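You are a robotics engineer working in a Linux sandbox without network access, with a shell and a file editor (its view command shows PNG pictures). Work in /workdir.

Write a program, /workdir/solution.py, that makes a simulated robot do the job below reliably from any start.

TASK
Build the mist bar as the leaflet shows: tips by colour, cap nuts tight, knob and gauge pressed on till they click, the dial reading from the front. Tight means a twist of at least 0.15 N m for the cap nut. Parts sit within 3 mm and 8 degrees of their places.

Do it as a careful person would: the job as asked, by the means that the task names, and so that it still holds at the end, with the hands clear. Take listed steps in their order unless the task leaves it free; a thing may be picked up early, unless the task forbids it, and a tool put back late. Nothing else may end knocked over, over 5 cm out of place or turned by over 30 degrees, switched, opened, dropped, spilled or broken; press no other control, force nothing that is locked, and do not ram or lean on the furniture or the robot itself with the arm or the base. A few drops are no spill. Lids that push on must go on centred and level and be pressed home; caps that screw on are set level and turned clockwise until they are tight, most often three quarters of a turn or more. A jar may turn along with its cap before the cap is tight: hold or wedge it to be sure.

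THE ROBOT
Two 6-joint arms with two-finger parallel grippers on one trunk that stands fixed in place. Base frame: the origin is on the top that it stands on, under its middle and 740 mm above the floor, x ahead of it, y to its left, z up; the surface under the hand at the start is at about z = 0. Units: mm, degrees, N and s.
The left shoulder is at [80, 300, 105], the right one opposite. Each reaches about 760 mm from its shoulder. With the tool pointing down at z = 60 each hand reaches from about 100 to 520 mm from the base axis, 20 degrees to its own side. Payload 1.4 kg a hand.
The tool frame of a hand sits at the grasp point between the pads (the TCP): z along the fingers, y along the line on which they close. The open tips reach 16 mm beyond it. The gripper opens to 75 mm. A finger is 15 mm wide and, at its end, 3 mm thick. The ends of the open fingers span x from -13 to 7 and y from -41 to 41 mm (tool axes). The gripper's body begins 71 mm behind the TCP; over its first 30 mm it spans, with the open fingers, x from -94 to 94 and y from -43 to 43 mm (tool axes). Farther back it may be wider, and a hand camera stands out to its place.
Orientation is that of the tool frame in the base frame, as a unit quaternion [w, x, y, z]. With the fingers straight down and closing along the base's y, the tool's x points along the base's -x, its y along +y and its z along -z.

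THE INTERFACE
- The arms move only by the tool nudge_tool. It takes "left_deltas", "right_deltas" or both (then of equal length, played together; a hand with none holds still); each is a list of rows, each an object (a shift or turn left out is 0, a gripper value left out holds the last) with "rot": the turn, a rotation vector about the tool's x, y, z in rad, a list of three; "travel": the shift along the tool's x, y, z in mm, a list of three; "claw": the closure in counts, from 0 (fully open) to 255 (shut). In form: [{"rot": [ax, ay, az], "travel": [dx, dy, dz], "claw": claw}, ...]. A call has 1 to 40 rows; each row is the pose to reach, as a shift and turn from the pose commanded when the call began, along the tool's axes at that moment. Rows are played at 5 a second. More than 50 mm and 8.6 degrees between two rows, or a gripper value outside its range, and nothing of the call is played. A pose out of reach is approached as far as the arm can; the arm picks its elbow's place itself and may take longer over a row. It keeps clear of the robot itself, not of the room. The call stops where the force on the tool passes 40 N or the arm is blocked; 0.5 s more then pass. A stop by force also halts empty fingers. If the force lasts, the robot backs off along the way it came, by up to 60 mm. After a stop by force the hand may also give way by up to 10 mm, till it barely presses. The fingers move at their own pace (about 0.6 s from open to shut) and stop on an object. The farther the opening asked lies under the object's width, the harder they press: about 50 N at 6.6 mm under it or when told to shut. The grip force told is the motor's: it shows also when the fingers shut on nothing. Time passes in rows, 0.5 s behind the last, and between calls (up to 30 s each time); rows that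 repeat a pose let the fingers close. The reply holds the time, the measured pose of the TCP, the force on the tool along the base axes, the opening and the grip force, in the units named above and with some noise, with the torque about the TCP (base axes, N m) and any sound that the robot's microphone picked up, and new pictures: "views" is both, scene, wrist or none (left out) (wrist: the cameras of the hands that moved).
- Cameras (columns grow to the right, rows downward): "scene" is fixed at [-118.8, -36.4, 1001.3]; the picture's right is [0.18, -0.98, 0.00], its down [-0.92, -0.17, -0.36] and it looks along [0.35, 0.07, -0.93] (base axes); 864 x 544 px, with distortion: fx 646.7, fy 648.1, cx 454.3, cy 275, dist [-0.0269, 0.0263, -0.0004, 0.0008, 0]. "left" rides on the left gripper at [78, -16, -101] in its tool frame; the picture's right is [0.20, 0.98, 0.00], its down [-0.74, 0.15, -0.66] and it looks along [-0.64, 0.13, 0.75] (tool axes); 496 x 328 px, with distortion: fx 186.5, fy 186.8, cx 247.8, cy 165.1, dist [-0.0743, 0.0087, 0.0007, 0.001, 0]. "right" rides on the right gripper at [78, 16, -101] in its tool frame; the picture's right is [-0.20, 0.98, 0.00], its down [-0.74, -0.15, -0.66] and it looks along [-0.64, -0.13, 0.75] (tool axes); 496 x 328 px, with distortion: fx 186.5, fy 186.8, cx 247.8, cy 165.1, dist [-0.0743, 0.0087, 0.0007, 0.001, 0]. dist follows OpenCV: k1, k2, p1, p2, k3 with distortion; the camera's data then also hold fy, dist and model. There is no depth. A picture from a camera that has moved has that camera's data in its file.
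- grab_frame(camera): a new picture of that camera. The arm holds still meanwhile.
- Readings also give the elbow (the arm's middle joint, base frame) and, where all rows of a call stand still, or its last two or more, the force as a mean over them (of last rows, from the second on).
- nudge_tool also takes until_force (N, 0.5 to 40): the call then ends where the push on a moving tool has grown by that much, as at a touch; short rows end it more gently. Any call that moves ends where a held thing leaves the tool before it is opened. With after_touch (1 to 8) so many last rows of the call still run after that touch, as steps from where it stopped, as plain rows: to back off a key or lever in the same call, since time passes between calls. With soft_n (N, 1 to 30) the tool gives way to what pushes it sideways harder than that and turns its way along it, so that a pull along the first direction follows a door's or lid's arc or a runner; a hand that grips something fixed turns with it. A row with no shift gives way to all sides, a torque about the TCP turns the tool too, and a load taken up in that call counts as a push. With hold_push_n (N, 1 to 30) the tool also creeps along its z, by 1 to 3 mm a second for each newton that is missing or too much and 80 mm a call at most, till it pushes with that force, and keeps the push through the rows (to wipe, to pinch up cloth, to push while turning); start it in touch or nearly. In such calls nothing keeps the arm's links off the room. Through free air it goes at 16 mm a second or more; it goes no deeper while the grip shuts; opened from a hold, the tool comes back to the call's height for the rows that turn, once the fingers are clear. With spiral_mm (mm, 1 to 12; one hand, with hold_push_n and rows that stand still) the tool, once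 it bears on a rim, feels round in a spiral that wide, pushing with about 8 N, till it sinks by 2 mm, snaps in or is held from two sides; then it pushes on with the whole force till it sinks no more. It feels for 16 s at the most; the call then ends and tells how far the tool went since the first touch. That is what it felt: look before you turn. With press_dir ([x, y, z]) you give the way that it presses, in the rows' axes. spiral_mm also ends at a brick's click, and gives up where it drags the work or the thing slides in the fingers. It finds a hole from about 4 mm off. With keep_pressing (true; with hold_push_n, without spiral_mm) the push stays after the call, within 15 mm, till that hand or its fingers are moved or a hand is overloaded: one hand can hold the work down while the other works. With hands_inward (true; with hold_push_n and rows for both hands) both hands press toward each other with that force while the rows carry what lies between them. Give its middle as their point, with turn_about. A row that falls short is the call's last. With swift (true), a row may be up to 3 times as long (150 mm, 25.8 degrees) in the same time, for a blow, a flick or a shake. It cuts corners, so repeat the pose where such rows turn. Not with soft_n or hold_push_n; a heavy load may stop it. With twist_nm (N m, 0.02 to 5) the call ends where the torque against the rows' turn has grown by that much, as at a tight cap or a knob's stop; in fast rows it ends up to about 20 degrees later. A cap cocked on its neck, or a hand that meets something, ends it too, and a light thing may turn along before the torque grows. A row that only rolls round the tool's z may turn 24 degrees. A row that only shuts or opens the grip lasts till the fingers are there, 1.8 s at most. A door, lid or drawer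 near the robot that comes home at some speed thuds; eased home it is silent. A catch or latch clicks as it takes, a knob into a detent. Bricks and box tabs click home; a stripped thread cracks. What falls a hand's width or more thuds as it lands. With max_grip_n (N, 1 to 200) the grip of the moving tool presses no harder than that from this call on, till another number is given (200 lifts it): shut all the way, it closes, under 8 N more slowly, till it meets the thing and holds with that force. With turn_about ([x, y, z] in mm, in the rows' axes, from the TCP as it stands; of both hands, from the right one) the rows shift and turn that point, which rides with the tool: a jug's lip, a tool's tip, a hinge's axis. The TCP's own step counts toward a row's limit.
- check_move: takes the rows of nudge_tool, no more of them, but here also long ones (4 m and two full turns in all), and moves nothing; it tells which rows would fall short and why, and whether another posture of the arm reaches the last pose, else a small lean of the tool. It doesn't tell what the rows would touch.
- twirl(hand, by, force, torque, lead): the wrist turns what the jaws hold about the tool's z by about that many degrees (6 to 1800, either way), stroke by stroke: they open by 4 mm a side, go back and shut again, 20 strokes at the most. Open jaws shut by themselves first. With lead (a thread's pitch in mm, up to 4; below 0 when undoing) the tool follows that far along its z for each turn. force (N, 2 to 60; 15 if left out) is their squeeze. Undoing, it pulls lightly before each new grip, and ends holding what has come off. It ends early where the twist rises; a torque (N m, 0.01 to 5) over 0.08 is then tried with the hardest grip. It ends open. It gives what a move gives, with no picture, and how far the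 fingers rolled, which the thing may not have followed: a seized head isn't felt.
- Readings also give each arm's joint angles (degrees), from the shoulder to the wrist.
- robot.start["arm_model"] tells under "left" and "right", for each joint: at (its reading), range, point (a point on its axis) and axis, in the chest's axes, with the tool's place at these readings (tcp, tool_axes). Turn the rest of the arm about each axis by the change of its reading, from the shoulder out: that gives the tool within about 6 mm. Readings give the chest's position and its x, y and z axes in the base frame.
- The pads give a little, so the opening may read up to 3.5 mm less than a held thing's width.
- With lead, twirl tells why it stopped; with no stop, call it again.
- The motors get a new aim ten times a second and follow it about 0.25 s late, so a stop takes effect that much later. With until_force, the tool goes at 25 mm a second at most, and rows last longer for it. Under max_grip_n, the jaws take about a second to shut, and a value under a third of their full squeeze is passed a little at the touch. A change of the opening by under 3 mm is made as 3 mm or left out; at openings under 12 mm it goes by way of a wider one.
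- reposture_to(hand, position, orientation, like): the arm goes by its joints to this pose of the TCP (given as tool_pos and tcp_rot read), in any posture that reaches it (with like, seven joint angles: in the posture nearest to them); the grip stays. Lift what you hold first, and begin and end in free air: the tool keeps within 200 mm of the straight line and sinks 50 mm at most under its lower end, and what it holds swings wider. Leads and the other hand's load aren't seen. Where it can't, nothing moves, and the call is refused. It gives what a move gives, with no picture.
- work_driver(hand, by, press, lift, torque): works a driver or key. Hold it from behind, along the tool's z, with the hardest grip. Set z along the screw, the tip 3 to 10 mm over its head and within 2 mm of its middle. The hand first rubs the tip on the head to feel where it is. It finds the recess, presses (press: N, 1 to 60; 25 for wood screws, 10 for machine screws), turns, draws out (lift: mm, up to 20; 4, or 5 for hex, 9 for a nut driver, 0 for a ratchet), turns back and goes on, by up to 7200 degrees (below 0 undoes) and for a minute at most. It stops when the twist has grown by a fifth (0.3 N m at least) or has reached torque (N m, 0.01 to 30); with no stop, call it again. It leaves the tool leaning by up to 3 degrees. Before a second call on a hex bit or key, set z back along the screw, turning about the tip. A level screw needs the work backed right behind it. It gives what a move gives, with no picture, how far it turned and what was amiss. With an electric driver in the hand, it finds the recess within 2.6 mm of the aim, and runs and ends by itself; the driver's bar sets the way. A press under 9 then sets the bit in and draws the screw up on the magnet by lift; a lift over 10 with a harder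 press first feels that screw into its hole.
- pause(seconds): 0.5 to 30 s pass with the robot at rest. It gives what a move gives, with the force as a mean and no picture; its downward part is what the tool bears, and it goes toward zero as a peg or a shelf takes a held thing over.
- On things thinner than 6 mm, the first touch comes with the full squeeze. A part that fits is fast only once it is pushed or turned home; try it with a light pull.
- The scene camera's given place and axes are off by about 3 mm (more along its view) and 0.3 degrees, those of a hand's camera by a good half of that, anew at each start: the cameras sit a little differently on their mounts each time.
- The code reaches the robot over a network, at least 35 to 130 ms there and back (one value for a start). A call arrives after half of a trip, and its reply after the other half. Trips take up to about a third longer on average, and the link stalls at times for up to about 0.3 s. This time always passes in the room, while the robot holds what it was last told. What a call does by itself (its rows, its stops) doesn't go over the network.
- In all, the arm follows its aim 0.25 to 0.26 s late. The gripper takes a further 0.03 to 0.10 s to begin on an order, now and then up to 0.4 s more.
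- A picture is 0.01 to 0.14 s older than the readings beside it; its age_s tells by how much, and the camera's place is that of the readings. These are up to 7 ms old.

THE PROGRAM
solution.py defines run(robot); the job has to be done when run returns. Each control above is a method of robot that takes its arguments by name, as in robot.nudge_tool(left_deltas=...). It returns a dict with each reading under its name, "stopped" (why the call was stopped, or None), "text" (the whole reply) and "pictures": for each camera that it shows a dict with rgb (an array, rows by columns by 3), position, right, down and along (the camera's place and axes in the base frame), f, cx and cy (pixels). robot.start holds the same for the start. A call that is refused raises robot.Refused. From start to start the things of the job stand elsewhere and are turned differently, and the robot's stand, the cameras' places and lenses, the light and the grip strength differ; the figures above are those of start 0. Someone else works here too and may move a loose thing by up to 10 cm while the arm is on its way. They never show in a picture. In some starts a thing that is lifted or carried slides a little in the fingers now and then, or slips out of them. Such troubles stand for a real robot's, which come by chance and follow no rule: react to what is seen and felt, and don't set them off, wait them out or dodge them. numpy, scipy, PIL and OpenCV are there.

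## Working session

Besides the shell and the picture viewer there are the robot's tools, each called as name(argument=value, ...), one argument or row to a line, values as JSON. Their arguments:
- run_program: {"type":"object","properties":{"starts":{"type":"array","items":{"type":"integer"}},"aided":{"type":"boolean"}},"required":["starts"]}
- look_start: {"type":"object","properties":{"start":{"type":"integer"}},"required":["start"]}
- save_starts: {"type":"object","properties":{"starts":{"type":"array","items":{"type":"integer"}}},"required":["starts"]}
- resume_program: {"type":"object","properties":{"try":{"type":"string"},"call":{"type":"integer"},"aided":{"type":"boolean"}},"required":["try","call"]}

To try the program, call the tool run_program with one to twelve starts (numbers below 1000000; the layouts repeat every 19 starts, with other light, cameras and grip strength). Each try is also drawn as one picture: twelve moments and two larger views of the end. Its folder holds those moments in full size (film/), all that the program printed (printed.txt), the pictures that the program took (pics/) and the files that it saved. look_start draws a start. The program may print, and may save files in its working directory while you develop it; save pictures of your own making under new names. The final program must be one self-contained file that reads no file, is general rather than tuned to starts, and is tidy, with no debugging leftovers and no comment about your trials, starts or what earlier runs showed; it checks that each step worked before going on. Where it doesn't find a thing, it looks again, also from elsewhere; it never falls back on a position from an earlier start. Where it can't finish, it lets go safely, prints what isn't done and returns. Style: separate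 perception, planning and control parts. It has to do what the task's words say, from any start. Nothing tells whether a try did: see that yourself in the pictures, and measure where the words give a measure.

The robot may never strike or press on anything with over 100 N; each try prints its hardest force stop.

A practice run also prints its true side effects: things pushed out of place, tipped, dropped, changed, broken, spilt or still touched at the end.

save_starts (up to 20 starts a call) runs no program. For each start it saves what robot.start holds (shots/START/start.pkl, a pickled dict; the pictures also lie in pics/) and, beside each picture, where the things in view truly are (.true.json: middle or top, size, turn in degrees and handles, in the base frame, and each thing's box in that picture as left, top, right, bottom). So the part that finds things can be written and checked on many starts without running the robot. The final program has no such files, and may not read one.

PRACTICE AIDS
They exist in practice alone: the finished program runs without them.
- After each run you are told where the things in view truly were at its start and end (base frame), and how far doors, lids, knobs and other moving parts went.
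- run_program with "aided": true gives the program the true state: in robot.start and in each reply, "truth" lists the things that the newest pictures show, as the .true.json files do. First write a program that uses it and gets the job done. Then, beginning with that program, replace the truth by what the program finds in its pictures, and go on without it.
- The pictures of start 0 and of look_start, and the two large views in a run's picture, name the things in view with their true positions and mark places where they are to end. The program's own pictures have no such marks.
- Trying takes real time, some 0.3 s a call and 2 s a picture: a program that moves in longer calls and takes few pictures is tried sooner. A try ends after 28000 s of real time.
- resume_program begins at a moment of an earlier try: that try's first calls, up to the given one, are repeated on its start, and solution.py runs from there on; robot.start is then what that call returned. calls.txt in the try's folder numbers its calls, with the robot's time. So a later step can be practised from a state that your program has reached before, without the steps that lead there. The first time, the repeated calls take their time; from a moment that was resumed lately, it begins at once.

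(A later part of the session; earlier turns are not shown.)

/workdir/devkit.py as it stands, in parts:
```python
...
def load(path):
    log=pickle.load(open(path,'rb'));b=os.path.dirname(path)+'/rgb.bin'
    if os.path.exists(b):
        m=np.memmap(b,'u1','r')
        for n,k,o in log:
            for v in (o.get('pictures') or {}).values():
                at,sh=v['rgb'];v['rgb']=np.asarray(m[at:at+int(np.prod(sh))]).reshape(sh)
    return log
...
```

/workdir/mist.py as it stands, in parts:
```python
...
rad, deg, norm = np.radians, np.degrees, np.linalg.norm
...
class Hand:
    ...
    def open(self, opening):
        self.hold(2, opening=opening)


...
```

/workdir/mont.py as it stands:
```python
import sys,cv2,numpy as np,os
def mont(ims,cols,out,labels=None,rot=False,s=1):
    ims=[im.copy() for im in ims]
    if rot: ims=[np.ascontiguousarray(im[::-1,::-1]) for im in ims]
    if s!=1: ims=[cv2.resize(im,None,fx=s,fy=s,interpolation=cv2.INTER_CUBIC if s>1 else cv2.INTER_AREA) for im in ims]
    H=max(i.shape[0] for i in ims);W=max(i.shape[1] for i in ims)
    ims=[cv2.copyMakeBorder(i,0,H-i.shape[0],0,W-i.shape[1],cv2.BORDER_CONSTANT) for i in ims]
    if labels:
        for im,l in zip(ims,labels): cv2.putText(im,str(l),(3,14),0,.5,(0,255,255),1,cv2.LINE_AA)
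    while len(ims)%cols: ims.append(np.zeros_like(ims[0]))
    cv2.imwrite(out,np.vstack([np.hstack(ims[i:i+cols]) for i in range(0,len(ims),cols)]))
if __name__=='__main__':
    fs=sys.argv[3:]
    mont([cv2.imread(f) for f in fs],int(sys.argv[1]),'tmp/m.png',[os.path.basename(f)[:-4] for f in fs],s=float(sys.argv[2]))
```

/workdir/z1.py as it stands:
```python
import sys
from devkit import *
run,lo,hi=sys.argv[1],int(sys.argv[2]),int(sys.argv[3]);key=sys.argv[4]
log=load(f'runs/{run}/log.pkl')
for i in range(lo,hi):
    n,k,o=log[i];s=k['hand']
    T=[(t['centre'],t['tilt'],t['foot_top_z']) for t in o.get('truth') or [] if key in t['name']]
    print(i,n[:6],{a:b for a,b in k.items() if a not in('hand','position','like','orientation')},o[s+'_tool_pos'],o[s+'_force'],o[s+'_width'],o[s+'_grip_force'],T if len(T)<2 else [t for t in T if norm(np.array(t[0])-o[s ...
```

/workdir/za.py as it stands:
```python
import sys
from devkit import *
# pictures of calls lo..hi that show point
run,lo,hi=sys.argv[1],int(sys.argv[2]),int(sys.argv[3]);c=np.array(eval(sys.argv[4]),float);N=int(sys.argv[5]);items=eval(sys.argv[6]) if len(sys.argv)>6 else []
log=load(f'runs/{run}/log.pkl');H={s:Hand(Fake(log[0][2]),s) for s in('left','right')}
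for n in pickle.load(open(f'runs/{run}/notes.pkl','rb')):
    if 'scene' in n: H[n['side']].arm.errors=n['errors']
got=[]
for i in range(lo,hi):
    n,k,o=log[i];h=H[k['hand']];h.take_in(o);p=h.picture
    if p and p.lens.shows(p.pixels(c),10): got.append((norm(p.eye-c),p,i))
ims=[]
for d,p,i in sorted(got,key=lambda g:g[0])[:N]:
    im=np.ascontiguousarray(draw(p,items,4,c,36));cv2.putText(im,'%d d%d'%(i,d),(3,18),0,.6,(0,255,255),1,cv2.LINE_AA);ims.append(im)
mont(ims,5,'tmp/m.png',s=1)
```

```bash
cd /workdir; cat src/c*.py | head -290
```

```text
# =============================================================================
# Perception: pictures, colours and outlines
# =============================================================================

# Colours as log(red / green), log(blue / green) and log brightness, each relative to the table's.
PALETTE = [
    ("table", 0.0, 0.0, 0.0), ("table", 0.0, 0.0, -0.5),
    ("grey", 0.31, 0.21, 0.39), ("grey", 0.31, 0.21, 0.15), ("white", 0.34, 0.15, 0.7),
    ("black", 0.32, 0.19, -0.5), ("black", 0.25, 0.14, -1.2), ("steel", 0.17, 0.09, -0.15),
    ("green", -0.4, -0.36, -0.25), ("orange", 0.9, -0.62, 0.0), ("orange", 0.9, -0.62, -0.7),
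    ("red", 1.25, 0.1, -0.35), ("blue", -0.1, 0.75, -0.25), ("yellow", 0.48, -1.15, 0.1),
    ("brass", 0.52, -0.62, -0.1), ("brass", 0.45, -0.7, -0.9), ("brass", 0.15, -0.8, -0.7)]
COLOURS = list(dict.fromkeys(entry[0] for entry in PALETTE))
BRIGHTNESS_WEIGHT = 0.4
# How much a pixel of another colour still speaks for a material.
LOOK_ALIKES = {"yellow": {"brass": 0.7}, "brass": {"yellow": 0.8, "black": 0.3, "steel": 0.2, "orange": 0.4},
               "steel": {"grey": 0.8, "black": 0.6, "white": 0.5, "table": 0.3}, "white": {"grey": 0.3, "steel": 0.2},
               "black": {"steel": 0.3}, "orange": {"brass": 0.4}}


@lru_cache(maxsize=None)
def credit_for(material):
    """For each colour, how well it fits a material, from 0 to 1."""
    return np.array([1.0 if colour == material else LOOK_ALIKES.get(material, {}).get(colour, 0.0)
                     for colour in COLOURS], "f4")


class Lens:
    """Maps between points in a camera's frame and its pixels."""

    def __init__(self, data):
        self.focal = np.array([data["f"], data["fy"]])
        self.centre = np.array([data["cx"], data["cy"]])
        self.distortion = np.array(data["dist"], float)
        self.height, self.width = data["rgb"].shape[:2]
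        matrix = np.array([[data["f"], 0, data["cx"]], [0, data["fy"], data["cy"]], [0, 0, 1]])
        grid = np.mgrid[:self.height, :self.width][::-1].reshape(2, -1).T.astype(float)
        plane = cv2.undistortPoints(grid[:, None], matrix, self.distortion)[:, 0]
        self.rays = unit(np.c_[plane, np.ones(len(plane))]).reshape(self.height, self.width, 3)

    def pixels(self, points):
        depth = np.maximum(points[..., 2], 1e-3)
        x, y = points[..., 0] / depth, points[..., 1] / depth
        k1, k2, p1, p2, k3 = self.distortion
        square = np.minimum(x * x + y * y, 6.0)
        gain = 1 + square * (k1 + square * (k2 + square * k3))
        bent = np.stack([x * gain + 2 * p1 * x * y + p2 * (square + 2 * x * x),
                         y * gain + 2 * p2 * x * y + p1 * (square + 2 * y * y)], -1)
        return bent.clip(-9, 9) * self.focal + self.centre

    def ray(self, pixel):
        return unit(np.array([ndimage.map_coordinates(self.rays[..., i], np.c_[pixel[::-1]], order=1, mode="nearest")[0]
                              for i in range(3)]))

    def shows(self, pixels, margin=0):
        return ((pixels >= margin) & (pixels <= np.array([self.width, self.height]) - 1 - margin)).all(-1)


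class Picture:
    """A hand camera's picture. Its pose follows the arm's newest calibration."""

    def __init__(self, rgb, lens, arm, joints, opening):
        self.rgb, self.lens, self.arm, self.joints, self.opening = rgb, lens, arm, joints, opening
        self.play, self.placed_by = np.zeros(6), None

    @property
    def camera(self):
        if self.placed_by is not self.arm.errors:
            self.placed_by, self.place = self.arm.errors, self.arm.tool(self.joints + self.play) @ self.arm.mount()
        return self.place

    @property
    def tool(self):
        return self.camera @ inverse(self.arm.mount())

    @property
    def eye(self):
        return self.camera[:3, 3]

    def pixels(self, points):
        return self.lens.pixels((np.asarray(points, float) - self.eye) @ self.camera[:3, :3])

    def ray(self, pixel):
        return self.camera[:3, :3] @ self.lens.ray(pixel)

    def at_height(self, pixel, height):
        """The point at that height which the pixel shows."""
        ray = self.ray(pixel)
        return self.eye + ray * (height - self.eye[2]) / min(ray[2], -0.05)

    def mm_per_pixel(self, point):
        return norm(point - self.eye) / self.lens.focal[0]

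    def gripper(self):
        tool = self.tool
        return [(solid, tool @ frame) for solid, frame in gripper_solids(self.opening)]

    @cached_property
    def table_colour(self):
        sample = self.rgb[::3, ::3].reshape(-1, 3).astype("f4")
        greenish = (sample[:, 1] > 1.15 * sample[:, 0]) & (sample[:, 1] > 1.03 * sample[:, 2]) & (sample[:, 1] > 40)
        rough = np.median(sample[greenish], 0) if greenish.sum() > 50 else np.array([80, 112, 92], "f4")
        return rough.astype("f4")

    @cached_property
    def colours(self):
        """The index in COLOURS of each pixel."""
        logs = np.log((cv2.GaussianBlur(self.rgb.astype("f4"), (0, 0), 0.6) + 4) / (self.table_colour + 4))
        features = logs @ np.array([[1, -1, 0], [0, -1, 1], [BRIGHTNESS_WEIGHT / 3] * 3], "f4").T
        samples = np.array([entry[1:] for entry in PALETTE], "f4") * (1, 1, BRIGHTNESS_WEIGHT)
        nearest = (features @ samples.T - (samples ** 2).sum(1) / 2).argmax(-1)
        return np.array([COLOURS.index(entry[0]) for entry in PALETTE], "u1")[nearest]


@lru_cache(maxsize=12)
def smoothed(picture):
    """The picture at a standard brightness, and the products of its gradients."""
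    image = cv2.GaussianBlur(picture.rgb.astype("f4"), (0, 0), 0.6) * (110 / picture.table_colour[1])
    across, down = cv2.Sobel(image, cv2.CV_32F, 1, 0) / 8, cv2.Sobel(image, cv2.CV_32F, 0, 1) / 8
    return image, np.dstack([(across * across).sum(2), (across * down).sum(2), (down * down).sum(2)])


def nearest_hit(eye, rays, solids):
    """Distance along each ray to the first of some solids, each given with its pose."""
    nearest = np.full(len(rays), np.inf)
    for solid, frame in solids:
        towards = apply(frame, solid.middle) - eye
        near = np.flatnonzero(towards @ towards - np.maximum(rays @ towards, 0) ** 2 < solid.bound ** 2)
        if len(near):
            distance, _ = solid.cast(apply(inverse(frame), eye), rays[near] @ frame[:3, :3])
            nearest[near] = np.minimum(nearest[near], distance)
    return nearest


@dataclass
class Outline:
    """The visible edges of a solid at some pose, as a picture should show them."""
    points: np.ndarray    # in the solid's frame
    pixels: np.ndarray
    normals: np.ndarray
    share: float          # of the edges that nothing else hides


def outline_of(picture, solid, frame, others):
    gap = 1.5 * picture.mm_per_pixel(apply(frame, solid.middle))
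    points, tangents = solid.edges(apply(inverse(frame), picture.eye), gap)
    placed = apply(frame, points)
    rays, distances = unit(placed - picture.eye), norm(placed - picture.eye, axis=1)
    pixels = picture.pixels(placed)
    along = unit(picture.pixels(apply(frame, points + 0.01 * tangents)) - pixels)
    own = nearest_hit(picture.eye, rays, [(solid, frame)]) > distances - 1.0
    clear = own & picture.lens.shows(pixels, 5)
    for side in (-1, 1):
        beside = unit(rays + side * 1.2 / picture.lens.focal[0] * picture.camera[:3, 0])
        clear &= nearest_hit(picture.eye, beside, others) > distances - 1.5
    return Outline(points[clear], pixels[clear], along[clear, ::-1] * (1, -1), clear.sum() / max(own.sum(), 1))


def edge_scores(picture, outline, reach):
    """For each whole-pixel shift up to `reach`, how well the picture's edges follow the outline (-1 to 1)."""
    shifts = np.arange(-reach, reach + 1)
    columns, rows = outline.pixels.round().astype(int).T
    products = smoothed(picture)[1][(rows[:, None, None] + shifts[:, None]).clip(0, picture.lens.height - 1),
                                    (columns[:, None, None] + shifts).clip(0, picture.lens.width - 1)]
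    x, y = outline.normals.T
    across = np.einsum("nijk,nk->nij", products, np.c_[x * x, 2 * x * y, y * y].astype("f4"))
    whole = products[..., 0] + products[..., 2]
    return ((2 * across - whole) / (whole + 50)).mean(0)


def edge_offsets(picture, pixels, normals, reach=1.5):
    """How far along its normal the picture's edge lies from each pixel, and how distinct it is (0 to 1)."""
    steps = np.arange(-reach - 1, reach + 1.01, 0.5)
    lines = pixels[:, None] + steps[:, None] * normals[:, None]
    along = 0.6 * normals[:, None, ::-1] * (1, -1)
    profiles = sum(cv2.remap(smoothed(picture)[0], (lines + side * along).astype("f4"), None, cv2.INTER_CUBIC)
                   for side in (-1, 1)) / 2
    slopes = norm(profiles[:, 2:] - profiles[:, :-2], axis=2)
    before, here, after = slopes[:, :-2], slopes[:, 1:-1], slopes[:, 2:]
    merit = np.sqrt(here) * ((here >= before) & (here >= after)) * np.exp(-0.75 * (steps[2:-2] / reach) ** 2)
    best = np.arange(len(pixels)), merit.argmax(1)
    between = 0.25 * (before - after)[best] / np.minimum((before - 2 * here + after)[best], -1e-6)
    weights = ((here[best] - 4) / 14).clip(0, 1) * (merit[best] > 0)
    return steps[2:-2][best[1]] + between.clip(-0.25, 0.25), weights


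def colour_scores(picture, shape, frame, others, reach):
    """For each whole-pixel shift up to `reach`, how well the colours fit a part at that pose (up to 1)."""
    middle = apply(frame, shape.middle)
    size = int(1.5 * shape.bound / picture.mm_per_pixel(middle)) + 4
    column, row = picture.pixels(middle).round().astype(int)
    rows, columns = (np.arange(at - size - reach, at + size + reach + 1).clip(0, count - 1)
                     for at, count in ((row, picture.lens.height), (column, picture.lens.width)))
    inner = np.ix_(rows[reach:len(rows) - reach], columns[reach:len(columns) - reach])
    rays = picture.lens.rays[inner].reshape(-1, 3) @ picture.camera[:3, :3].T
    distance, bands = shape.cast(apply(inverse(frame), picture.eye), rays @ frame[:3, :3])
    square = (2 * size + 1,) * 2
    inside = np.isfinite(distance).reshape(square)
    behind = np.where(np.isfinite(distance), distance - 1.5, norm(middle - picture.eye) + shape.bound)
    free = (nearest_hit(picture.eye, rays, others) > behind).reshape(square)
    shown, seen = inside & free, picture.colours[np.ix_(rows, columns)]
    scores = np.zeros((2 * reach + 1,) * 2, "f4")
    for material in set(shape.materials):
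        mine = (np.array(shape.materials)[bands] == material).reshape(square) & shown
        weights = mine.astype("f4")
        if material != "steel":
            weights -= 0.8 * (ndimage.binary_dilation(mine, iterations=4) & free
                              & ~ndimage.binary_dilation(inside))
        scores += cv2.matchTemplate(credit_for(material)[seen], weights, cv2.TM_CCORR)
    return scores / max(shown.sum(), 1)


@dataclass
class Sighting:
    """Where a picture shows the middle of a solid."""
    picture: Picture
    point: np.ndarray       # where that middle was expected
    pixel: np.ndarray
    precision: np.ndarray   # inverse covariance of the pixel
    edge_score: float
    colour_score: float
    share: float

    @property
    def score(self):
        return self.edge_score + self.colour_score


def sight(picture, solid, frame, others, reach, least_share=0.3):
    """Looks for a solid up to `reach` pixels from where it should be; None if too little of it is in view."""
    middle = apply(frame, solid.middle)
    if not picture.lens.shows(picture.pixels(middle), 6):
        return None
    outline = outline_of(picture, solid, frame, others)
    if outline.share < least_share or len(outline.pixels) < 10:
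        return None
    edges = edge_scores(picture, outline, reach)
    colours = colour_scores(picture, solid, frame, others, reach) if isinstance(solid, Turned) else 0 * edges
    best = np.unravel_index((edges + colours).argmax(), edges.shape)
    shift = np.array(best[::-1], float) - reach
    for _ in range(2):
        offsets, weights = edge_offsets(picture, outline.pixels + shift, outline.normals)
        step = np.zeros(2)
        for _ in range(4):
            trust = weights / (1 + ((offsets - outline.normals @ step) / 0.7) ** 2)
            information = outline.normals.T @ (trust[:, None] * outline.normals) + np.eye(2)
            step = np.linalg.solve(information, outline.normals.T @ (trust * offsets))
        shift += step
    precision = np.linalg.inv(0.5 * np.linalg.inv(information) + 0.12 ** 2 * np.eye(2))
    return Sighting(picture, middle, picture.pixels(middle) + shift, precision,
                    float(edges[best]), float(colours[best]), outline.share)


def match(picture, shape, frame, others):
    """How well a part at exactly this pose explains the picture's edges and colours (up to 2)."""
    outline = outline_of(picture, shape, frame, others)
    if len(outline.pixels) < 10:
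        return 0.0
    offsets, weights = edge_offsets(picture, outline.pixels, outline.normals)
    return (weights * np.exp(-(offsets / 0.6) ** 2 / 2)).mean() + colour_scores(picture, shape, frame, others, 0)[0, 0]


def fitted(picture, shape, frame, others, motions):
    """The pose near `frame` whose outline lies on the picture's edges.

    `motions` are the steps that the pose may take, each of about its likely size.
    """
    amounts = np.zeros(len(motions))
    for reach in (2.5, 1.5, 1.5):
        outline = outline_of(picture, shape, moved(frame, amounts @ motions), others)
        if len(outline.pixels) < 10:
            break
        offsets, weights = edge_offsets(picture, outline.pixels, outline.normals, reach)
        _, slopes = jacobian(lambda each: (picture.pixels(apply(moved(frame, each @ motions), outline.points))
                                           * outline.normals).sum(1), amounts)
        step = 0 * amounts
        for _ in range(4):
            trust = weights / (1 + ((offsets - slopes @ step) / 0.7) ** 2)
            step = np.linalg.solve(slopes.T @ (trust[:, None] * slopes) + np.eye(len(step)),
                                   slopes.T @ (trust * offsets) - amounts)
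        amounts = amounts + step
    return moved(frame, amounts @ motions)


def pivot(frame, point, axis):
    """The step of a frame that turns it about an axis through a point, by the axis' length."""
    return np.r_[np.cross(axis, frame[:3, 3] - point), axis]
```

```bash
cd /workdir; ls runs/029_start11; grep -an "gauge" runs/029_start11/log.txt | head -40; awk '/^gauge/{f=1} f' runs/029_start11/log.txt | head -60 | cut -c1-200; OMP_NUM_THREADS=1 python z1.py 029_start11 783 802 gauge | cut -c1-260
```

```text
calls.txt
film
film.png
log.pkl
log.txt
notes.pkl
pics
printed.txt
rgb.bin
shots.png
solution.py
328:gauge 4 left -59/0 -30/0 cost 0.0 [137.34  94.59  22.75] -> [375.95 115.35  34.  ] call 785
339:NO MOVE gauge [(array([476.77, 524.66,  23.28]), array([-0.67, -0.48,  0.56]))]
341:NO MOVE gauge [(array([471.99, 545.82,  23.26]), array([-0.59, -0.58,  0.56]))]
343:NO MOVE gauge [(array([474.93, 545.49,  21.78]), array([-0.47, -0.69,  0.56]))]
345:gauge 4 right 59/46 90/-10 cost 0.1 [358.08 100.71  47.61] -> [224. -16.   0.] call 886
352:TROUBLE the fingers did not close on the gauge 895
354:gauge 4 left 18/24 -90/-32 cost 0.3 [490.51 374.13  26.92] -> [272. 192.   0.] call 925
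359:TROUBLE the gauge is not where it was 932
361:NO MOVE gauge [(array([473.21, 546.19,  21.78]), array([-0.57, -0.6 ,  0.56]))]
363:NO MOVE gauge [(array([474.25, 543.44,  21.78]), array([-0.43, -0.71,  0.56]))]
369:NO MOVE gauge []
371:NO MOVE gauge [(array([473.04, 538.32,  20.93]), array([-0.48, -0.68,  0.56]))]
gauge 4 left -59/0 -30/0 cost 0.0 [137.34  94.59  22.75] -> [375.95 115.35  34.  ] call 785
   track 1.87 (0.7 0.1 0.0) T(1.2 0.0 0.2) t0 z4-42
   track 1.71 (0.7 0.5 0.0) T(0.5 0.3 0.2) t0 z4-42
   track 1.67 (-0.3 0.4 -0.0) T(0.3 -0.2 0.2) t0 z4-42
   track 1.69 (-0.6 -0.2 -0.0) T(0.7 -0.6 0.2) t0 z4-42
  take tries 2 miss [-1.02 -0.34  0.31]
  closed 39.5 mid [-0.11  0.72 17.86] T(1.7 -0.6 0.2) t1 z4-42
   slip? 1.34/1.34 [ 0.42 -0.12 -0.67] -0 T(1.0 -2.2 -0.1) t1 z32-71
  STOP stopped in row 6 (left hand): the held thing left the tool; the commanded pose is now the  796
TROUBLE the left hand was stopped in row 6 (left hand): the held thing left the tool; the commanded pose is now the measured one 796
LOOK AGAIN 801
NO MOVE gauge [(array([476.77, 524.66,  23.28]), array([-0.67, -0.48,  0.56]))]
LOOK AGAIN 825
NO MOVE gauge [(array([471.99, 545.82,  23.26]), array([-0.59, -0.58,  0.56]))]
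LOOK AGAIN 845
NO MOVE gauge [(array([474.93, 545.49,  21.78]), array([-0.47, -0.69,  0.56]))]
LOOK AGAIN 866
gauge 4 right 59/46 90/-10 cost 0.1 [358.08 100.71  47.61] -> [224. -16.   0.] call 886
   track 0.82 (-9.5 0.7 -0.0) T?
   track 0.87 (2.2 -0.9 0.0) T? old
   track 0.88 (0.2 0.4 0.0) T? old
   track 0.85 (-0.2 -0.5 -0.0) T? old
   track 0.85 (-0.2 0.0 -0.0) T? old
  take tries 3 miss [-0.46  0.04 -0.2 ]
TROUBLE the fingers did not close on the gauge 895
LOOK AGAIN 900
gauge 4 left 18/24 -90/-32 cost 0.3 [490.51 374.13  26.92] -> [272. 192.   0.] call 925
   track 0.95 (8.8 -4.0 0.0) T?
   track 0.83 (-7.3 -1.3 -0.0) T?
  floor 4.4 err -4.0 [-0.2, 0.6, 0.2]
   track 0.68 (5.5 5.0 0.0) T?
TROUBLE the gauge is not where it was 932
LOOK AGAIN 937
NO MOVE gauge [(array([473.21, 546.19,  21.78]), array([-0.57, -0.6 ,  0.56]))]
LOOK AGAIN 956
NO MOVE gauge [(array([474.25, 543.44,  21.78]), array([-0.43, -0.71,  0.56]))]
LOOK AGAIN 979
   seen_on 0.16 0.09 3.0
   seen_on 0.64 0.65 22.5
   seen_on 0.59 0.62 19.3
   seen_on 0.44 0.56 20.7
NO MOVE gauge []
LOOK AGAIN 999
NO MOVE gauge [(array([473.04, 538.32,  20.93]), array([-0.48, -0.68,  0.56]))]
LOOK AGAIN 1023
783 nudge_ {'views': 'none'} [376.3, 366.2, 66.2] [1.1, 0.2, 0.6] 42.0 0.1 [([139.0, 94.0, 23.0], 0, [4.0, 42.0])] 
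784 nudge_ {'views': 'wrist'} [376.3, 365.7, 88.3] [0.3, -0.2, -0.6] 42.0 0.2 [([139.0, 94.0, 23.0], 0, [4.0, 42.0])] 
785 nudge_ {'views': 'none'} [375.9, 365.6, 102.5] [-0.8, -1.1, -1.1] 42.0 0.0 [([139.0, 94.0, 23.0], 0, [4.0, 42.0])] 
786 nudge_ {'views': 'none'} [140.0, 90.3, 102.5] [0.8, -0.6, 1.7] 54.2 0.0 [([139.0, 94.0, 23.0], 0, [4.0, 42.0])] 
787 repost {} [140.7, 90.3, 102.6] [-0.3, -1.3, 0.1] 54.2 0.1 [([139.0, 94.0, 23.0], 0, [4.0, 42.0])] 
788 nudge_ {'views': 'wrist'} [140.3, 90.1, 102.6] [1.1, 0.4, 0.2] 54.2 0.1 [([139.0, 94.0, 23.0], 0, [4.0, 42.0])] 
789 nudge_ {'views': 'wrist'} [140.2, 90.1, 61.2] [1.1, -3.3, 1.8] 54.2 0.0 [([139.0, 94.0, 23.0], 0, [4.0, 42.0])] 
790 nudge_ {'views': 'wrist'} [141.6, 89.5, 40.1] [-0.7, 0.3, 0.6] 54.2 0.1 [([139.0, 94.0, 23.0], 0, [4.0, 42.0])] 
791 nudge_ {'views': 'wrist'} [142.6, 91.5, 39.5] [-0.6, 0.1, -0.4] 54.2 0.0 [([139.0, 94.0, 23.0], 0, [4.0, 42.0])] 
792 nudge_ {'views': 'wrist', 'max_grip_n': 45} [141.9, 91.5, 39.4] [0.0, -0.4, 0.9] 39.5 40.9 [([140.0, 94.0, 23.0], 1, [4.0, 42.0])] 
793 nudge_ {'views': 'wrist'} [141.9, 91.2, 68.2] [0.5, -0.7, -2.2] 39.5 40.1 [([140.0, 93.0, 52.0], 1, [32.0, 71.0])] 
794 nudge_ {'views': 'none'} [142.0, 91.4, 120.4] [0.7, -0.4, -2.6] 39.5 40.6 [([140.0, 93.0, 104.0], 1, [85.0, 123.0])] 
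795 nudge_ {'views': 'none'} [300.5, 79.7, 122.8] [1.6, -0.3, 0.5] 0.0 42.5 [([274.0, 79.0, 20.0], 90, [-3.0, 44.0])] 
796 nudge_ {'views': 'none'} [300.3, 79.8, 122.7] [0.2, 0.4, 0.2] 0.0 42.2 [([274.0, 79.0, 20.0], 90, [-3.0, 44.0])] 
797 nudge_ {'views': 'none'} [300.0, 79.4, 122.7] [1.8, -1.1, 1.1] 0.0 42.2 [([274.0, 79.0, 20.0], 90, [-3.0, 44.0])] 
798 nudge_ {'views': 'none'} [300.2, 79.8, 122.7] [-0.2, 0.4, 0.1] 40.9 0.0 [([274.0, 79.0, 20.0], 90, [-3.0, 44.0])] 
799 nudge_ {'views': 'none'} [300.4, 80.0, 122.6] [0.1, -0.2, -0.1] 48.1 0.0 [([274.0, 79.0, 20.0], 90, [-3.0, 44.0])] 
800 nudge_ {'views': 'wrist'} [300.0, 80.5, 146.1] [-1.6, 1.7, -1.2] 48.1 0.1 [([274.0, 79.0, 20.0], 90, [-3.0, 44.0])] 
801 nudge_ {'views': 'wrist'} [292.5, 263.3, 133.6] [3.4, -2.7, 1.4] 0.0 42.1 [([274.0, 79.0, 20.0], 90, [-3.0, 44.0])] 
```

```bash
cd /workdir; cat src/a*.py | sed -n 1,249p; OMP_NUM_THREADS=1 python za.py 029_start11 800 870 "(274,79,20)" 10
```

```text
"""Builds the mist bar with a two-armed robot.

The joint readings are some degrees off, so the program first calibrates both
arms against the bar and then steers each grasp and insertion by the hand cameras.

Parts of this file: geometry, models, perception, planning, control, the job.
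Lengths are in mm, angles in radians, and poses are 4 x 4 matrices.
"""
import contextlib
import itertools
from dataclasses import dataclass, field
from functools import cached_property, lru_cache
from operator import itemgetter

import cv2
import numpy as np
from scipy import ndimage
from scipy.spatial import ConvexHull
from scipy.spatial.transform import Rotation

# =============================================================================
# Geometry
# =============================================================================

X_AXIS, Y_AXIS, Z_AXIS = np.eye(3)
rad, deg, norm = np.radians, np.degrees, np.linalg.norm


def unit(v):
    return v / np.maximum(norm(v, axis=-1, keepdims=True), 1e-12)


def wrap(angle):
    return (angle + np.pi) % (2 * np.pi) - np.pi


def turn(vector):
    """Rotation matrix of a rotation vector."""
    return cv2.Rodrigues(np.asarray(vector, float))[0]


def turn_vector(matrix):
    return Rotation.from_matrix(matrix).as_rotvec()


def turn_onto(a, b):
    """The smallest rotation that takes the unit vector a to the unit vector b."""
    axis = np.cross(a, b)
    if norm(axis) < 1e-9:
        return np.eye(3) if a @ b > 0 else turn(np.pi * unit(np.cross(a, np.roll(a, 1) + 0.1)))
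    return turn(unit(axis) * angle_between(a, b))


def angle_between(a, b):
    return np.arctan2(norm(np.cross(a, b)), a @ b)


def heading_of(v):
    return np.arctan2(v[..., 1], v[..., 0])


def squared_up(rows):
    """The rotation whose axes are nearest to three rounded unit vectors."""
    return Rotation.from_matrix(np.array(rows, float).T).as_matrix()


def pose(position=(0, 0, 0), rotation=None):
    result = np.eye(4)
    result[:3, 3] = position
    if rotation is not None:
        result[:3, :3] = rotation
    return result


def flat_pose(x, y, yaw, z=0.0):
    return pose((x, y, z), turn(yaw * Z_AXIS))


def inverse(frame):
    return pose(-frame[:3, 3] @ frame[:3, :3], frame[:3, :3].T)


def apply(frame, points):
    return np.asarray(points, float) @ frame[:3, :3].T + frame[:3, 3]


def shifted(frames, shift):
    result = np.array(frames)
    result[..., :3, 3] += shift
    return result


def raised(frames, height):
    return shifted(frames, height * Z_AXIS)


def moved(frame, step):
    """The frame shifted by step[:3] and turned about its own origin by step[3:]."""
    return pose(frame[:3, 3] + step[:3], turn(step[3:]) @ frame[:3, :3])


def step_between(start, end):
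    """The step for which moved(start, step) is end."""
    return np.r_[end[:3, 3] - start[:3, 3], turn_vector(end[:3, :3] @ start[:3, :3].T)]


def flat_distance(a, b):
    return norm(np.asarray(a)[..., :2] - np.asarray(b)[..., :2], axis=-1)


def points_along(start, end, gap):
    """Points about `gap` apart between two ends, and their common direction."""
    count = max(1, int(round(norm(end - start) / gap)))
    share = (np.arange(count)[:, None] + 0.5) / count
    return start + share * (end - start), np.tile(unit(end - start), (count, 1))


def jacobian(function, x, delta=1e-4):
    value = function(x)
    return value, np.stack([(function(x + e) - value) / delta for e in delta * np.eye(len(x))], -1)


class Turned:
    """A solid of revolution about z.

    Each row of the profile is a radius, a height and the material of the band
    that leads there from the row before.
    """

    def __init__(self, *rows):
        self.profile = np.array([row[:2] for row in rows], float)
        self.materials = [row[2] for row in rows[1:]]
        self.radius = self.profile[:, 0].max()
        self.bottom, self.top = self.profile[:, 1].min(), self.profile[:, 1].max()
        self.middle = np.array([0, 0, (self.bottom + self.top) / 2])
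        self.bound = np.hypot(self.radius, (self.top - self.bottom) / 2)
        (r0, z0), (r1, z1) = self.profile[:-1].T, self.profile[1:].T
        z1 = np.where(z1 == z0, z0 + 0.01, z1)  # a flat ring counts as a very flat cone
        self.slope = (r1 - r0) / (z1 - z0)
        self.start = r0, z0
        self.span = np.minimum(z0, z1), np.maximum(z0, z1)

    def cast(self, eye, rays):
        """Distance along each unit ray to the surface (inf for a miss), and the band hit."""
        level = self.start[0] + self.slope * (eye[2] - self.start[1])
        rise = self.slope * rays[:, 2:]
        a = (rays[:, :2] ** 2).sum(1, keepdims=True) - rise ** 2
        b = (rays[:, :2] @ eye[:2])[:, None] - level * rise
        with np.errstate(invalid="ignore", divide="ignore"):
            root = np.sqrt(b * b - a * (eye[:2] @ eye[:2] - level ** 2))
            distance = np.stack([-b - root, -b + root]) / a
            height = eye[2] + distance * rays[:, 2:]
            hit = (distance > 0) & (height >= self.span[0]) & (height <= self.span[1])
        distance = np.where(hit, distance, np.inf).min(0)
        return distance.min(1), distance.argmin(1)

    def edges(self, eye, gap):
        """Points and directions along the rims, and along the silhouette as seen from `eye`."""
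        pieces = []
        for r, z in np.unique(self.profile[self.profile[:, 0] > 1], axis=0):
            angle = np.linspace(0, 2 * np.pi, max(8, int(2 * np.pi * r / gap)), endpoint=False)
            ring = np.c_[np.cos(angle), np.sin(angle), 0 * angle]
            pieces.append((r * ring + z * Z_AXIS, np.cross(Z_AXIS, ring)))
        aside = max(norm(eye[:2]), 1e-6)
        for (r0, z0), (r1, z1) in zip(self.profile, self.profile[1:]):
            lean = (r0 + (r1 - r0) * (eye[2] - z0) / (z1 - z0)) / aside if z1 - z0 > 1.5 else 1
            if abs(lean) < 0.95:
                for angle in heading_of(eye) + np.arccos(lean) * np.array([-1, 1]):
                    out = np.array([np.cos(angle), np.sin(angle), 0])
                    pieces.append(points_along(r0 * out + z0 * Z_AXIS, r1 * out + z1 * Z_AXIS,
                                               gap * norm(eye) / aside))
        return tuple(map(np.vstack, zip(*pieces)))

    def rests(self):
        """The ways in which it can rest on a level surface: its axis' lean and its middle's height."""
        section = np.vstack([self.profile, self.profile * (-1, 1)]) - (0, self.middle[2])
        hull = ConvexHull(section)
        for ends, (out, up, offset) in zip(section[hull.simplices], hull.equations):
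            reach = ends @ (-up, out)
            if out > -1e-6 and min(-reach.min(), reach.max()) > 0.22 * -offset:
                yield abs(np.arctan2(out, -up)), -offset

    def distance(self, points):
        """Signed distance from the enclosing cylinder."""
        beside = norm(points[..., :2], axis=-1) - self.radius
        beyond = np.abs(points[..., 2] - self.middle[2]) - (self.top - self.bottom) / 2
        return np.maximum(beside, beyond)


class Convex:
    """The convex hull of some corners."""

    def __init__(self, corners):
        self.corners = np.array(corners, float)
        self.hull = ConvexHull(self.corners)
        self.planes = np.unique(self.hull.equations.round(6), axis=0)
        self.middle = self.corners.mean(0)
        self.bound = norm(self.corners - self.middle, axis=1).max()

    def cast(self, eye, rays):
        slope = rays @ self.planes[:, :3].T
        with np.errstate(invalid="ignore", divide="ignore"):
            distance = -(self.planes[:, :3] @ eye + self.planes[:, 3]) / slope
        enter = np.where(slope < 0, distance, -np.inf).max(1)
        leave = np.where(slope >= 0, distance, np.inf).min(1)
        return np.where((enter < leave) & (enter > 0), enter, np.inf), np.zeros(len(rays), int)

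    def edges(self, eye, gap):
        """Points and directions along the silhouette as seen from `eye`."""
        facing = self.hull.equations[:, :3] @ eye + self.hull.equations[:, 3] > 0
        faces, sides = np.nonzero(facing[:, None] & ~facing[self.hull.neighbors])
        pieces = [points_along(*self.corners[np.delete(self.hull.simplices[face], side)], gap)
                  for face, side in zip(faces, sides)]
        return tuple(map(np.vstack, zip(*pieces)))

    def distance(self, points):
        """Signed distance from the nearest face's plane."""
        return (points @ self.planes[:, :3].T + self.planes[:, 3]).max(-1)

    def surface(self, gap):
        """Points that cover the surface, at most about `gap` apart."""
        points = [self.corners[self.hull.vertices]]
        for triangle in self.corners[self.hull.simplices]:
            count = int(np.ceil(norm(triangle - np.roll(triangle, 1, 0), axis=1).max() / gap))
            weights = [(i, j, count - i - j) for i in range(count + 1) for j in range(count + 1 - i)]
            points.append(np.array(weights) @ triangle / count)
        points = np.vstack(points)
        _, kept = np.unique((points / gap).round(), axis=0, return_index=True)
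        return np.vstack([self.corners[self.hull.vertices], points[kept]])


def box(xs, ys, zs):
    return Convex(list(itertools.product(xs, ys, zs)))


def cylinder(radius, height):
    return Turned((0, 0), (radius, 0, None), (radius, height, None), (0, height, None))


def clearances(points, solids, most=30.0):
    """The distance of each point from some solids, each given with its pose; `most` if it is farther."""
    flat = points.reshape(-1, 3)
    least, low, high = np.full(len(flat), most), flat.min(0), flat.max(0)
    for solid, frame in solids:
        middle, reach = apply(frame, solid.middle), solid.bound + most
        if norm(middle - middle.clip(low, high)) < reach:
            near = np.flatnonzero(((flat - middle) ** 2).sum(1) < reach ** 2)
            least[near] = np.minimum(least[near], solid.distance(apply(inverse(frame), flat[near])))
    return least.reshape(points.shape[:-1])
```

View /workdir/tmp/m.png

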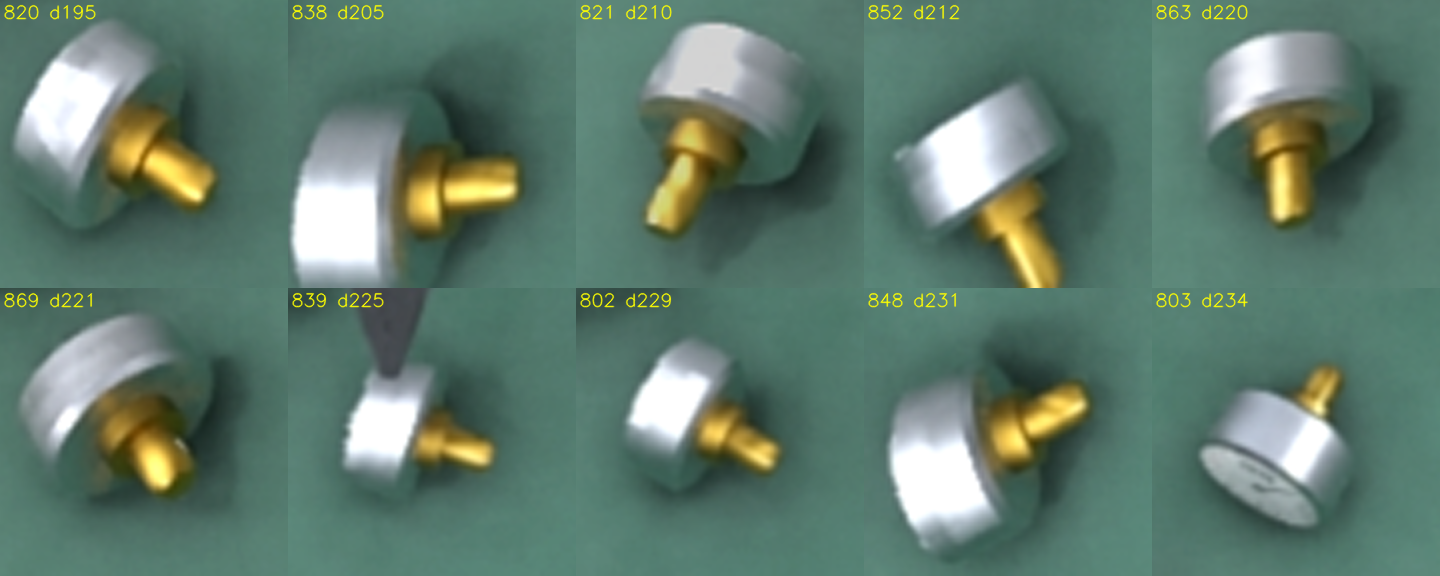

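```bash
cd /workdir; for d in runs/029_*; do echo == $d; grep -a "^cap nut\|turned\|left the" $d/log.txt | cut -c1-110 | awk '/^cap nut/{printf "\n%s %s %s %s %s: ",$3,$4,$5,$6,$7} /turned/{printf "[%s %s] ",$2,$3} /left the/{printf "LEFT "}'; echo; done; grep -an -B12 -A3 "left the tool" runs/029_start4/log.txt | cut -c1-170 | head -40
```

```text
== runs/029_start11

1 left -15/0 -45/0 cost: [-29 -0.01] [-2 -0.08] 
2 left -15/0 -45/0 cost: [-35 -0.04] [-5 -0.07] 
3 left 30/0 -60/0 cost: [-24 -0.03] [-2 -0.01] LEFT LEFT 
== runs/029_start16

1 left -75/0 -90/0 cost: [-21 -0.03] [-3 -0.08] 
2 right 75/10 0/10 cost: [37 0.0] [7 -0.05] 
3 right 45/0 0/0 cost: [25 -0.04] [1 -0.11] 
== runs/029_start4

1 right 60/10 0/10 cost: [51 -0.1] [-1 -0.07] 
2 right 60/10 0/10 cost: [55 0.08] LEFT LEFT 
2 right 45/10 -30/10 cost: 
2 right 60/10 30/10 cost: 
2 left -75/20 -90/20 cost: 
2 right 75/10 0/10 cost: 
2 left -105/20 -90/20 cost: 
2 right -90/-39 60/51 cost: 
3 left 89/-39 -60/51 cost: 
3 right -92/-39 -135/-39 cost: 
3 right -89/-39 0/-39 cost: 
== runs/029_start6

1 left -60/0 -75/0 cost: [-32 -0.06] [-1 -0.14] 
2 left -45/10 -90/10 cost: 
2 left -45/0 -150/0 cost: [-40 -0.01] [-40 0.04] [-29 -0.02] [-1 -0.07] 
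3 right 45/10 0/10 cost: [41 -0.09] [2 -0.11] 
== runs/029_start7

1 right 45/10 0/10 cost: [45 0.03] [47 0.0] [49 -0.04] [1 -0.11] 
2 right 45/10 -15/10 cost: [39 -0.07] [15 -0.06] 
3 right 15/0 -15/0 cost: [38 -0.02] [2 -0.11] 
== runs/029_start8

1 right 45/0 0/0 cost: [36 -0.03] [2 -0.05] 
2 right 30/0 0/0 cost: [36 -0.07] [1 -0.12] 
3 right 75/0 -15/0 cost: [31 -0.05] [2 -0.04] 
203-   track 1.46 (0.5 0.4 0.0) T(2.0 -0.6 0.6) t0 z0-25
204-  take tries 3 miss [0.22 0.06 0.31]
205-  closed 31.3 mid [ 0.98 -0.19 15.93] T(1.0 -0.6 0.6) t0 z0-25
206-   slip? 1.46/1.46 [-0.48 -0.14  0.56] 0 T(1.3 -0.8 -0.2) t1 z28-53
207-   slip? 1.43/1.43 [-0.26 -0.07  0.73] 0 T(0.3 0.6 2.6) t0 z90-115
208-  carry 0/10 406
209-  depth 7.8 T(-1.2 -0.5 2.1) t0 z43-68
210-  stroke 0 [373.13 -59.62  69.38] 0/10 T(-0.4 0.4 5.5) t0 z43-68 yaw 150 
211-  stroke 11 [373.45 -60.01  68.88] 1/10 T(-0.4 0.4 1.5) t0 z39-64 yaw -103 
212-  STOP stopped in row 11 (right hand): the torque grew by the amount asked; the commanded pose is 477
213-   turned 55 0.08 yaw -158
214-  stroke 12 [375.44 -60.88  69.18] 33/10 T(-0.1 0.6 1.5) t0 z38-63 yaw -158 
215:  STOP stopped in row 15 (right hand): the held thing left the tool; the commanded pose is now th 482
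216:TROUBLE the right hand was stopped in row 15 (right hand): the held thing left the tool; the commanded pose is now the measured one 482
217-LOOK AGAIN 487
218-cap nut 2 right 45/10 -30/10 cost 2.5 [270.58 -57.5   12.35] -> [376.12 -60.7   37.5 ] call 511
219-   track 1.45 (-0.9 1.0 -0.0) T(1.7 -0.6 0.6) t0 z0-25
```

```bash
cd /workdir; cat > zb.py <<'E'
import sys
from devkit import *
run,lo,hi=sys.argv[1],int(sys.argv[2]),int(sys.argv[3])
log=load(f'runs/{run}/log.pkl')
for i in range(lo,hi):
    n,k,o=log[i];s=k['hand']
    print(i,{a:b for a,b in k.items() if a not in('hand','position','like','orientation','views')},o[s+'_tool_pos'],o[s+'_joint angles'][-3:],o[s+'_force'],o[s+'_ft_torque'],o[s+'_width'],o[s+'_grip_force'],[(t['yaw'],t['foot_top_z']) for t in o.get('truth') or [] if 'nut' in t['name'] and norm((np.array(t['centre'])-o[s+'_tool_pos'])[:2])<25])
E
OMP_NUM_THREADS=1 python zb.py 029_start4 466 484; grep -an "turned" runs/029_start7/log.txt | head -4;  grep -a "torque grew" runs/029_start7/log.txt | head -4 | awk '{print $NF}'
```

```text
466 {'twist_nm': 0.25} [374.4, -59.7, 68.8] [63.4, 95.8, 36.9] [0.3, 0.0, 1.1] [0.15, 0.16, 0.04] 30.0 43.3 [(-15.0, [39.0, 64.0])]
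467 {} [374.4, -59.6, 69.0] [63.4, 95.8, 36.9] [0.7, 0.4, 0.7] [0.07, -0.13, -0.06] 30.0 43.1 [(-15.0, [39.0, 64.0])]
468 {} [374.5, -59.7, 69.0] [63.5, 95.8, 36.9] [0.6, 0.6, -0.3] [0.0, -0.01, -0.01] 41.2 0.1 [(-14.0, [39.0, 64.0])]
469 {} [374.4, -63.8, 69.8] [65.5, 81.7, -49.2] [-1.9, -1.0, -1.8] [-0.03, -0.05, -0.02] 41.2 0.0 [(-14.0, [39.0, 64.0])]
470 {'max_grip_n': 45} [374.4, -63.6, 69.7] [65.4, 81.9, -49.0] [1.2, 0.7, 1.2] [0.04, 0.19, 0.05] 30.2 43.8 [(-14.0, [39.0, 64.0])]
471 {'twist_nm': 0.25} [374.4, -60.5, 69.5] [63.3, 95.9, 36.8] [3.0, 3.0, 4.0] [-0.32, 0.21, 0.1] 30.2 43.6 [(-103.0, [39.0, 64.0])]
472 {} [374.0, -60.1, 69.6] [63.4, 96.0, 36.7] [0.0, 0.4, 0.7] [-0.27, 0.13, 0.04] 30.2 43.6 [(-103.0, [39.0, 64.0])]
473 {} [374.1, -60.1, 69.5] [63.4, 96.0, 36.7] [0.3, -0.1, 0.6] [0.0, -0.03, 0.01] 41.2 0.0 [(-103.0, [39.0, 64.0])]
474 {} [375.9, -63.0, 69.9] [65.3, 82.0, -48.8] [0.7, 0.1, -0.3] [-0.02, 0.01, -0.04] 41.2 0.0 [(-103.0, [39.0, 64.0])]
475 {'max_grip_n': 45} [375.8, -64.1, 69.8] [65.5, 81.8, -48.7] [2.0, 1.6, 0.8] [0.02, 0.32, -0.07] 30.2 43.0 [(-104.0, [39.0, 64.0])]
476 {'twist_nm': 0.25} [375.7, -61.4, 69.8] [61.3, 91.1, 5.7] [0.7, 0.8, -0.2] [-0.09, 0.03, 0.08] 30.4 44.2 [(-158.0, [38.0, 63.0])]
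477 {} [375.7, -61.5, 69.7] [61.3, 91.1, 5.8] [1.1, 0.8, 0.4] [-0.21, 0.03, 0.14] 30.4 44.4 [(-158.0, [38.0, 63.0])]
478 {} [375.8, -61.1, 69.5] [61.2, 91.1, 6.3] [1.2, 0.0, 0.7] [0.02, -0.04, 0.05] 40.3 0.1 [(-158.0, [38.0, 63.0])]
479 {} [375.4, -64.6, 70.1] [65.2, 82.1, -48.3] [-0.2, -0.9, -1.1] [-0.01, -0.03, -0.03] 40.3 0.2 [(-158.0, [38.0, 63.0])]
480 {'max_grip_n': 45} [375.9, -66.1, 69.1] [65.1, 82.4, -47.8] [-4.6, -4.0, 0.1] [0.07, -0.12, 0.18] 30.7 44.9 [(-158.0, [38.0, 63.0])]
481 {'twist_nm': 0.25} [401.3, -52.5, 71.9] [57.4, 97.5, 36.1] [0.4, -0.6, -0.8] [0.05, -0.06, -0.03] 0.0 37.7 []
482 {} [399.0, -53.9, 71.6] [58.0, 97.5, 36.1] [-0.3, 0.1, -0.8] [0.03, -0.1, 0.01] 0.0 37.6 [(-160.0, [38.0, 63.0])]
483 {} [397.0, -56.0, 71.0] [58.7, 97.4, 36.1] [-5.9, -3.2, -1.9] [-0.04, -0.04, -0.09] 0.0 37.6 [(-160.0, [38.0, 63.0])]
250:   turned 45 0.03 yaw -59
253:   turned 47 0.0 yaw -63
256:   turned 49 -0.04 yaw -65
259:   turned 1 -0.11 yaw -65
572
578
584
590
```

```bash
cd /workdir; OMP_NUM_THREADS=1 python zb.py 029_start7 565 591; grep -a "torque grew" runs/029_start6/log.txt | head -8 | awk '{print $NF}' | tr '\n' ' '; grep -a -i "nut" runs/029_start7/calls.txt | head -3; python - <<'E'
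import pickle
log=pickle.load(open('/workdir/runs/029_start7/log.pkl','rb'))
print(log[577][2]['text'][:900])
print([t for t in log[577][2]['truth'] if 'nut' in t['name']][0])
E
```

```text
565 {'max_grip_n': 45} [377.3, -6.1, 68.9] [70.4, 82.2, -45.9] [-1.1, 1.0, -1.6] [0.07, -0.1, 0.09] 30.5 40.4 [(77.0, [39.0, 64.0])]
566 {'twist_nm': 0.25} [373.2, -3.6, 68.5] [71.1, 96.1, 40.1] [-2.9, -3.2, 0.3] [0.25, -0.16, 0.05] 30.5 40.3 [(-12.0, [39.0, 64.0])]
567 {} [373.4, -3.7, 68.6] [71.1, 96.1, 40.0] [-1.6, -2.7, -0.1] [0.24, -0.12, 0.03] 30.5 40.0 [(-12.0, [39.0, 64.0])]
568 {} [373.3, -3.5, 68.7] [71.0, 96.1, 40.0] [0.9, 0.4, 1.1] [0.0, -0.01, 0.02] 40.5 0.0 [(-12.0, [39.0, 64.0])]
569 {} [377.1, -6.4, 68.4] [70.3, 82.3, -45.9] [0.6, -0.6, -0.3] [0.01, 0.02, -0.03] 40.5 0.1 [(-12.0, [39.0, 64.0])]
570 {'max_grip_n': 45} [377.5, -6.6, 68.9] [70.4, 82.1, -46.0] [0.4, -0.5, 0.1] [0.01, -0.21, 0.0] 30.5 40.1 [(-12.0, [39.0, 64.0])]
571 {'twist_nm': 0.25} [375.0, -5.6, 69.3] [68.0, 89.5, -1.5] [0.2, 2.2, -0.1] [-0.26, -0.05, 0.03] 30.5 39.8 [(-59.0, [38.0, 63.0])]
572 {} [375.0, -5.6, 69.2] [68.1, 89.5, -1.5] [1.4, 0.6, 0.0] [-0.3, 0.0, 0.16] 30.5 39.5 [(-59.0, [38.0, 63.0])]
573 {} [375.4, -5.6, 69.4] [68.0, 89.5, -1.5] [0.6, 0.5, 0.4] [0.0, -0.03, 0.03] 40.5 0.0 [(-59.0, [38.0, 63.0])]
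574 {} [376.4, -6.6, 68.6] [69.7, 82.7, -42.6] [7.0, 6.3, 1.6] [-0.02, 0.07, -0.04] 40.5 0.1 [(-59.0, [38.0, 63.0])]
575 {} [376.1, -5.8, 69.3] [70.1, 82.4, -45.4] [-0.3, -1.1, 0.2] [0.03, 0.0, -0.03] 40.5 0.0 [(-59.0, [38.0, 63.0])]
576 {'max_grip_n': 45} [376.9, -5.4, 69.8] [69.8, 82.6, -45.2] [8.5, 7.5, 4.2] [-0.09, 0.57, 0.11] 30.9 40.7 [(-59.0, [38.0, 63.0])]
577 {'twist_nm': 0.25} [378.9, -2.8, 68.9] [66.8, 90.8, 1.2] [2.0, 2.7, 1.2] [-0.12, 0.01, 0.0] 30.2 37.2 [(-63.0, [38.0, 63.0])]
578 {} [378.8, -2.8, 68.8] [66.9, 90.7, 1.3] [2.1, 1.5, 0.8] [-0.01, 0.1, 0.02] 30.2 37.1 [(-63.0, [38.0, 63.0])]
579 {} [378.3, -2.9, 70.0] [67.3, 90.7, 1.4] [-0.6, -0.6, 0.5] [0.02, -0.02, 0.03] 41.3 0.0 [(-63.0, [38.0, 63.0])]
580 {} [376.3, -6.7, 69.5] [70.4, 82.6, -42.8] [4.9, 4.1, 1.0] [-0.09, 0.03, -0.07] 41.3 0.1 [(-63.0, [38.0, 63.0])]
581 {} [375.6, -6.6, 70.5] [71.1, 82.2, -45.5] [-0.8, -1.6, -1.3] [-0.01, -0.06, -0.05] 41.3 0.1 [(-63.0, [38.0, 63.0])]
582 {'max_grip_n': 45} [376.5, -6.8, 70.3] [71.2, 82.5, -45.3] [-5.1, -5.6, 0.8] [0.1, -0.09, 0.1] 30.8 40.3 [(-63.0, [38.0, 63.0])]
583 {'twist_nm': 0.25} [378.1, -3.3, 70.1] [67.5, 90.5, 2.7] [0.5, 0.1, 0.7] [0.11, 0.01, -0.04] 30.2 36.5 [(-65.0, [38.0, 63.0])]
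584 {} [378.0, -3.3, 70.1] [67.5, 90.5, 2.8] [0.6, -1.0, 0.8] [0.31, 0.16, 0.08] 30.2 36.7 [(-65.0, [38.0, 63.0])]
585 {} [377.9, -3.7, 70.9] [68.0, 90.4, 2.8] [-0.7, -0.9, -0.2] [0.0, 0.0, -0.01] 41.2 0.1 [(-65.0, [38.0, 63.0])]
586 {} [375.0, -7.3, 68.6] [70.2, 82.5, -43.6] [-4.9, -5.2, -2.5] [0.03, -0.08, -0.01] 41.2 0.0 [(-65.0, [38.0, 63.0])]
587 {} [376.5, -8.6, 70.1] [70.7, 82.0, -46.0] [-4.0, -2.5, -2.2] [0.01, -0.12, -0.06] 41.2 0.1 [(-65.0, [38.0, 63.0])]
588 {'max_grip_n': 45} [376.6, -7.4, 70.9] [70.5, 82.4, -46.0] [8.6, 5.9, 3.3] [-0.08, 0.26, 0.07] 30.7 40.7 [(-65.0, [38.0, 63.0])]
589 {'twist_nm': 0.25} [376.6, -7.1, 70.5] [70.4, 82.5, -45.1] [-0.6, -1.4, -0.1] [-0.02, 0.13, -0.11] 30.8 40.0 [(-65.0, [38.0, 63.0])]
590 {} [376.7, -7.2, 70.4] [70.4, 82.6, -45.0] [-0.3, -0.5, 0.1] [0.02, 0.04, -0.05] 30.8 40.4 [(-65.0, [38.0, 63.0])]
482 488 561 572 618 624 714 720 time_s: 1087.0
left_tool_pos: [234.7, 354.9, 141.2]
left_tcp_rot: [-0.02, -0.172, 0.984, -0.031]
left_force: [0.6, 0.9, -0.5]
left_ft_torque: [-0.01, 0.01, 0.01]
left_width: 0.0
left_grip_force: 6.8
left_joint angles: [-20.1, -7.1, 0.0, 108.2, 81.8, 86.9, -0.3]
left_elbow: [47.9, 296.1, 367.0]
right_tool_pos: [378.9, -2.8, 68.9]
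right_tcp_rot: [0.083, -0.357, 0.93, 0.026]
right_force: [2.0, 2.7, 1.2]
right_ft_torque: [-0.12, 0.01, 0.0]
right_width: 30.2
right_grip_force: 37.2
right_joint angles: [43.2, 38.8, 0.0, 64.4, 66.8, 90.8, 1.2]
right_elbow: [195.0, -173.1, 310.9]
right joints allow a turn about the tool's z of: [120.0, -120.0]
chest position: [-0.1, 0.2, 105.1]
chest axes: [[1.0, 0.0, 0.0], [0.0, 1.0, 0.0], [0.0, 0.0, 1.0]]
stopped in row 10 (right hand): the torque grew by the amount asked; the commanded pose is now the measured one
{'name': 'cap nut', 'centre': [295.0, -1.0, 13.0], 'size': [32.0, 32.0, 25.0], 'yaw': -99.0, 'tilt': 0, 'foot_top_z': [0.0, 25.0]}
```

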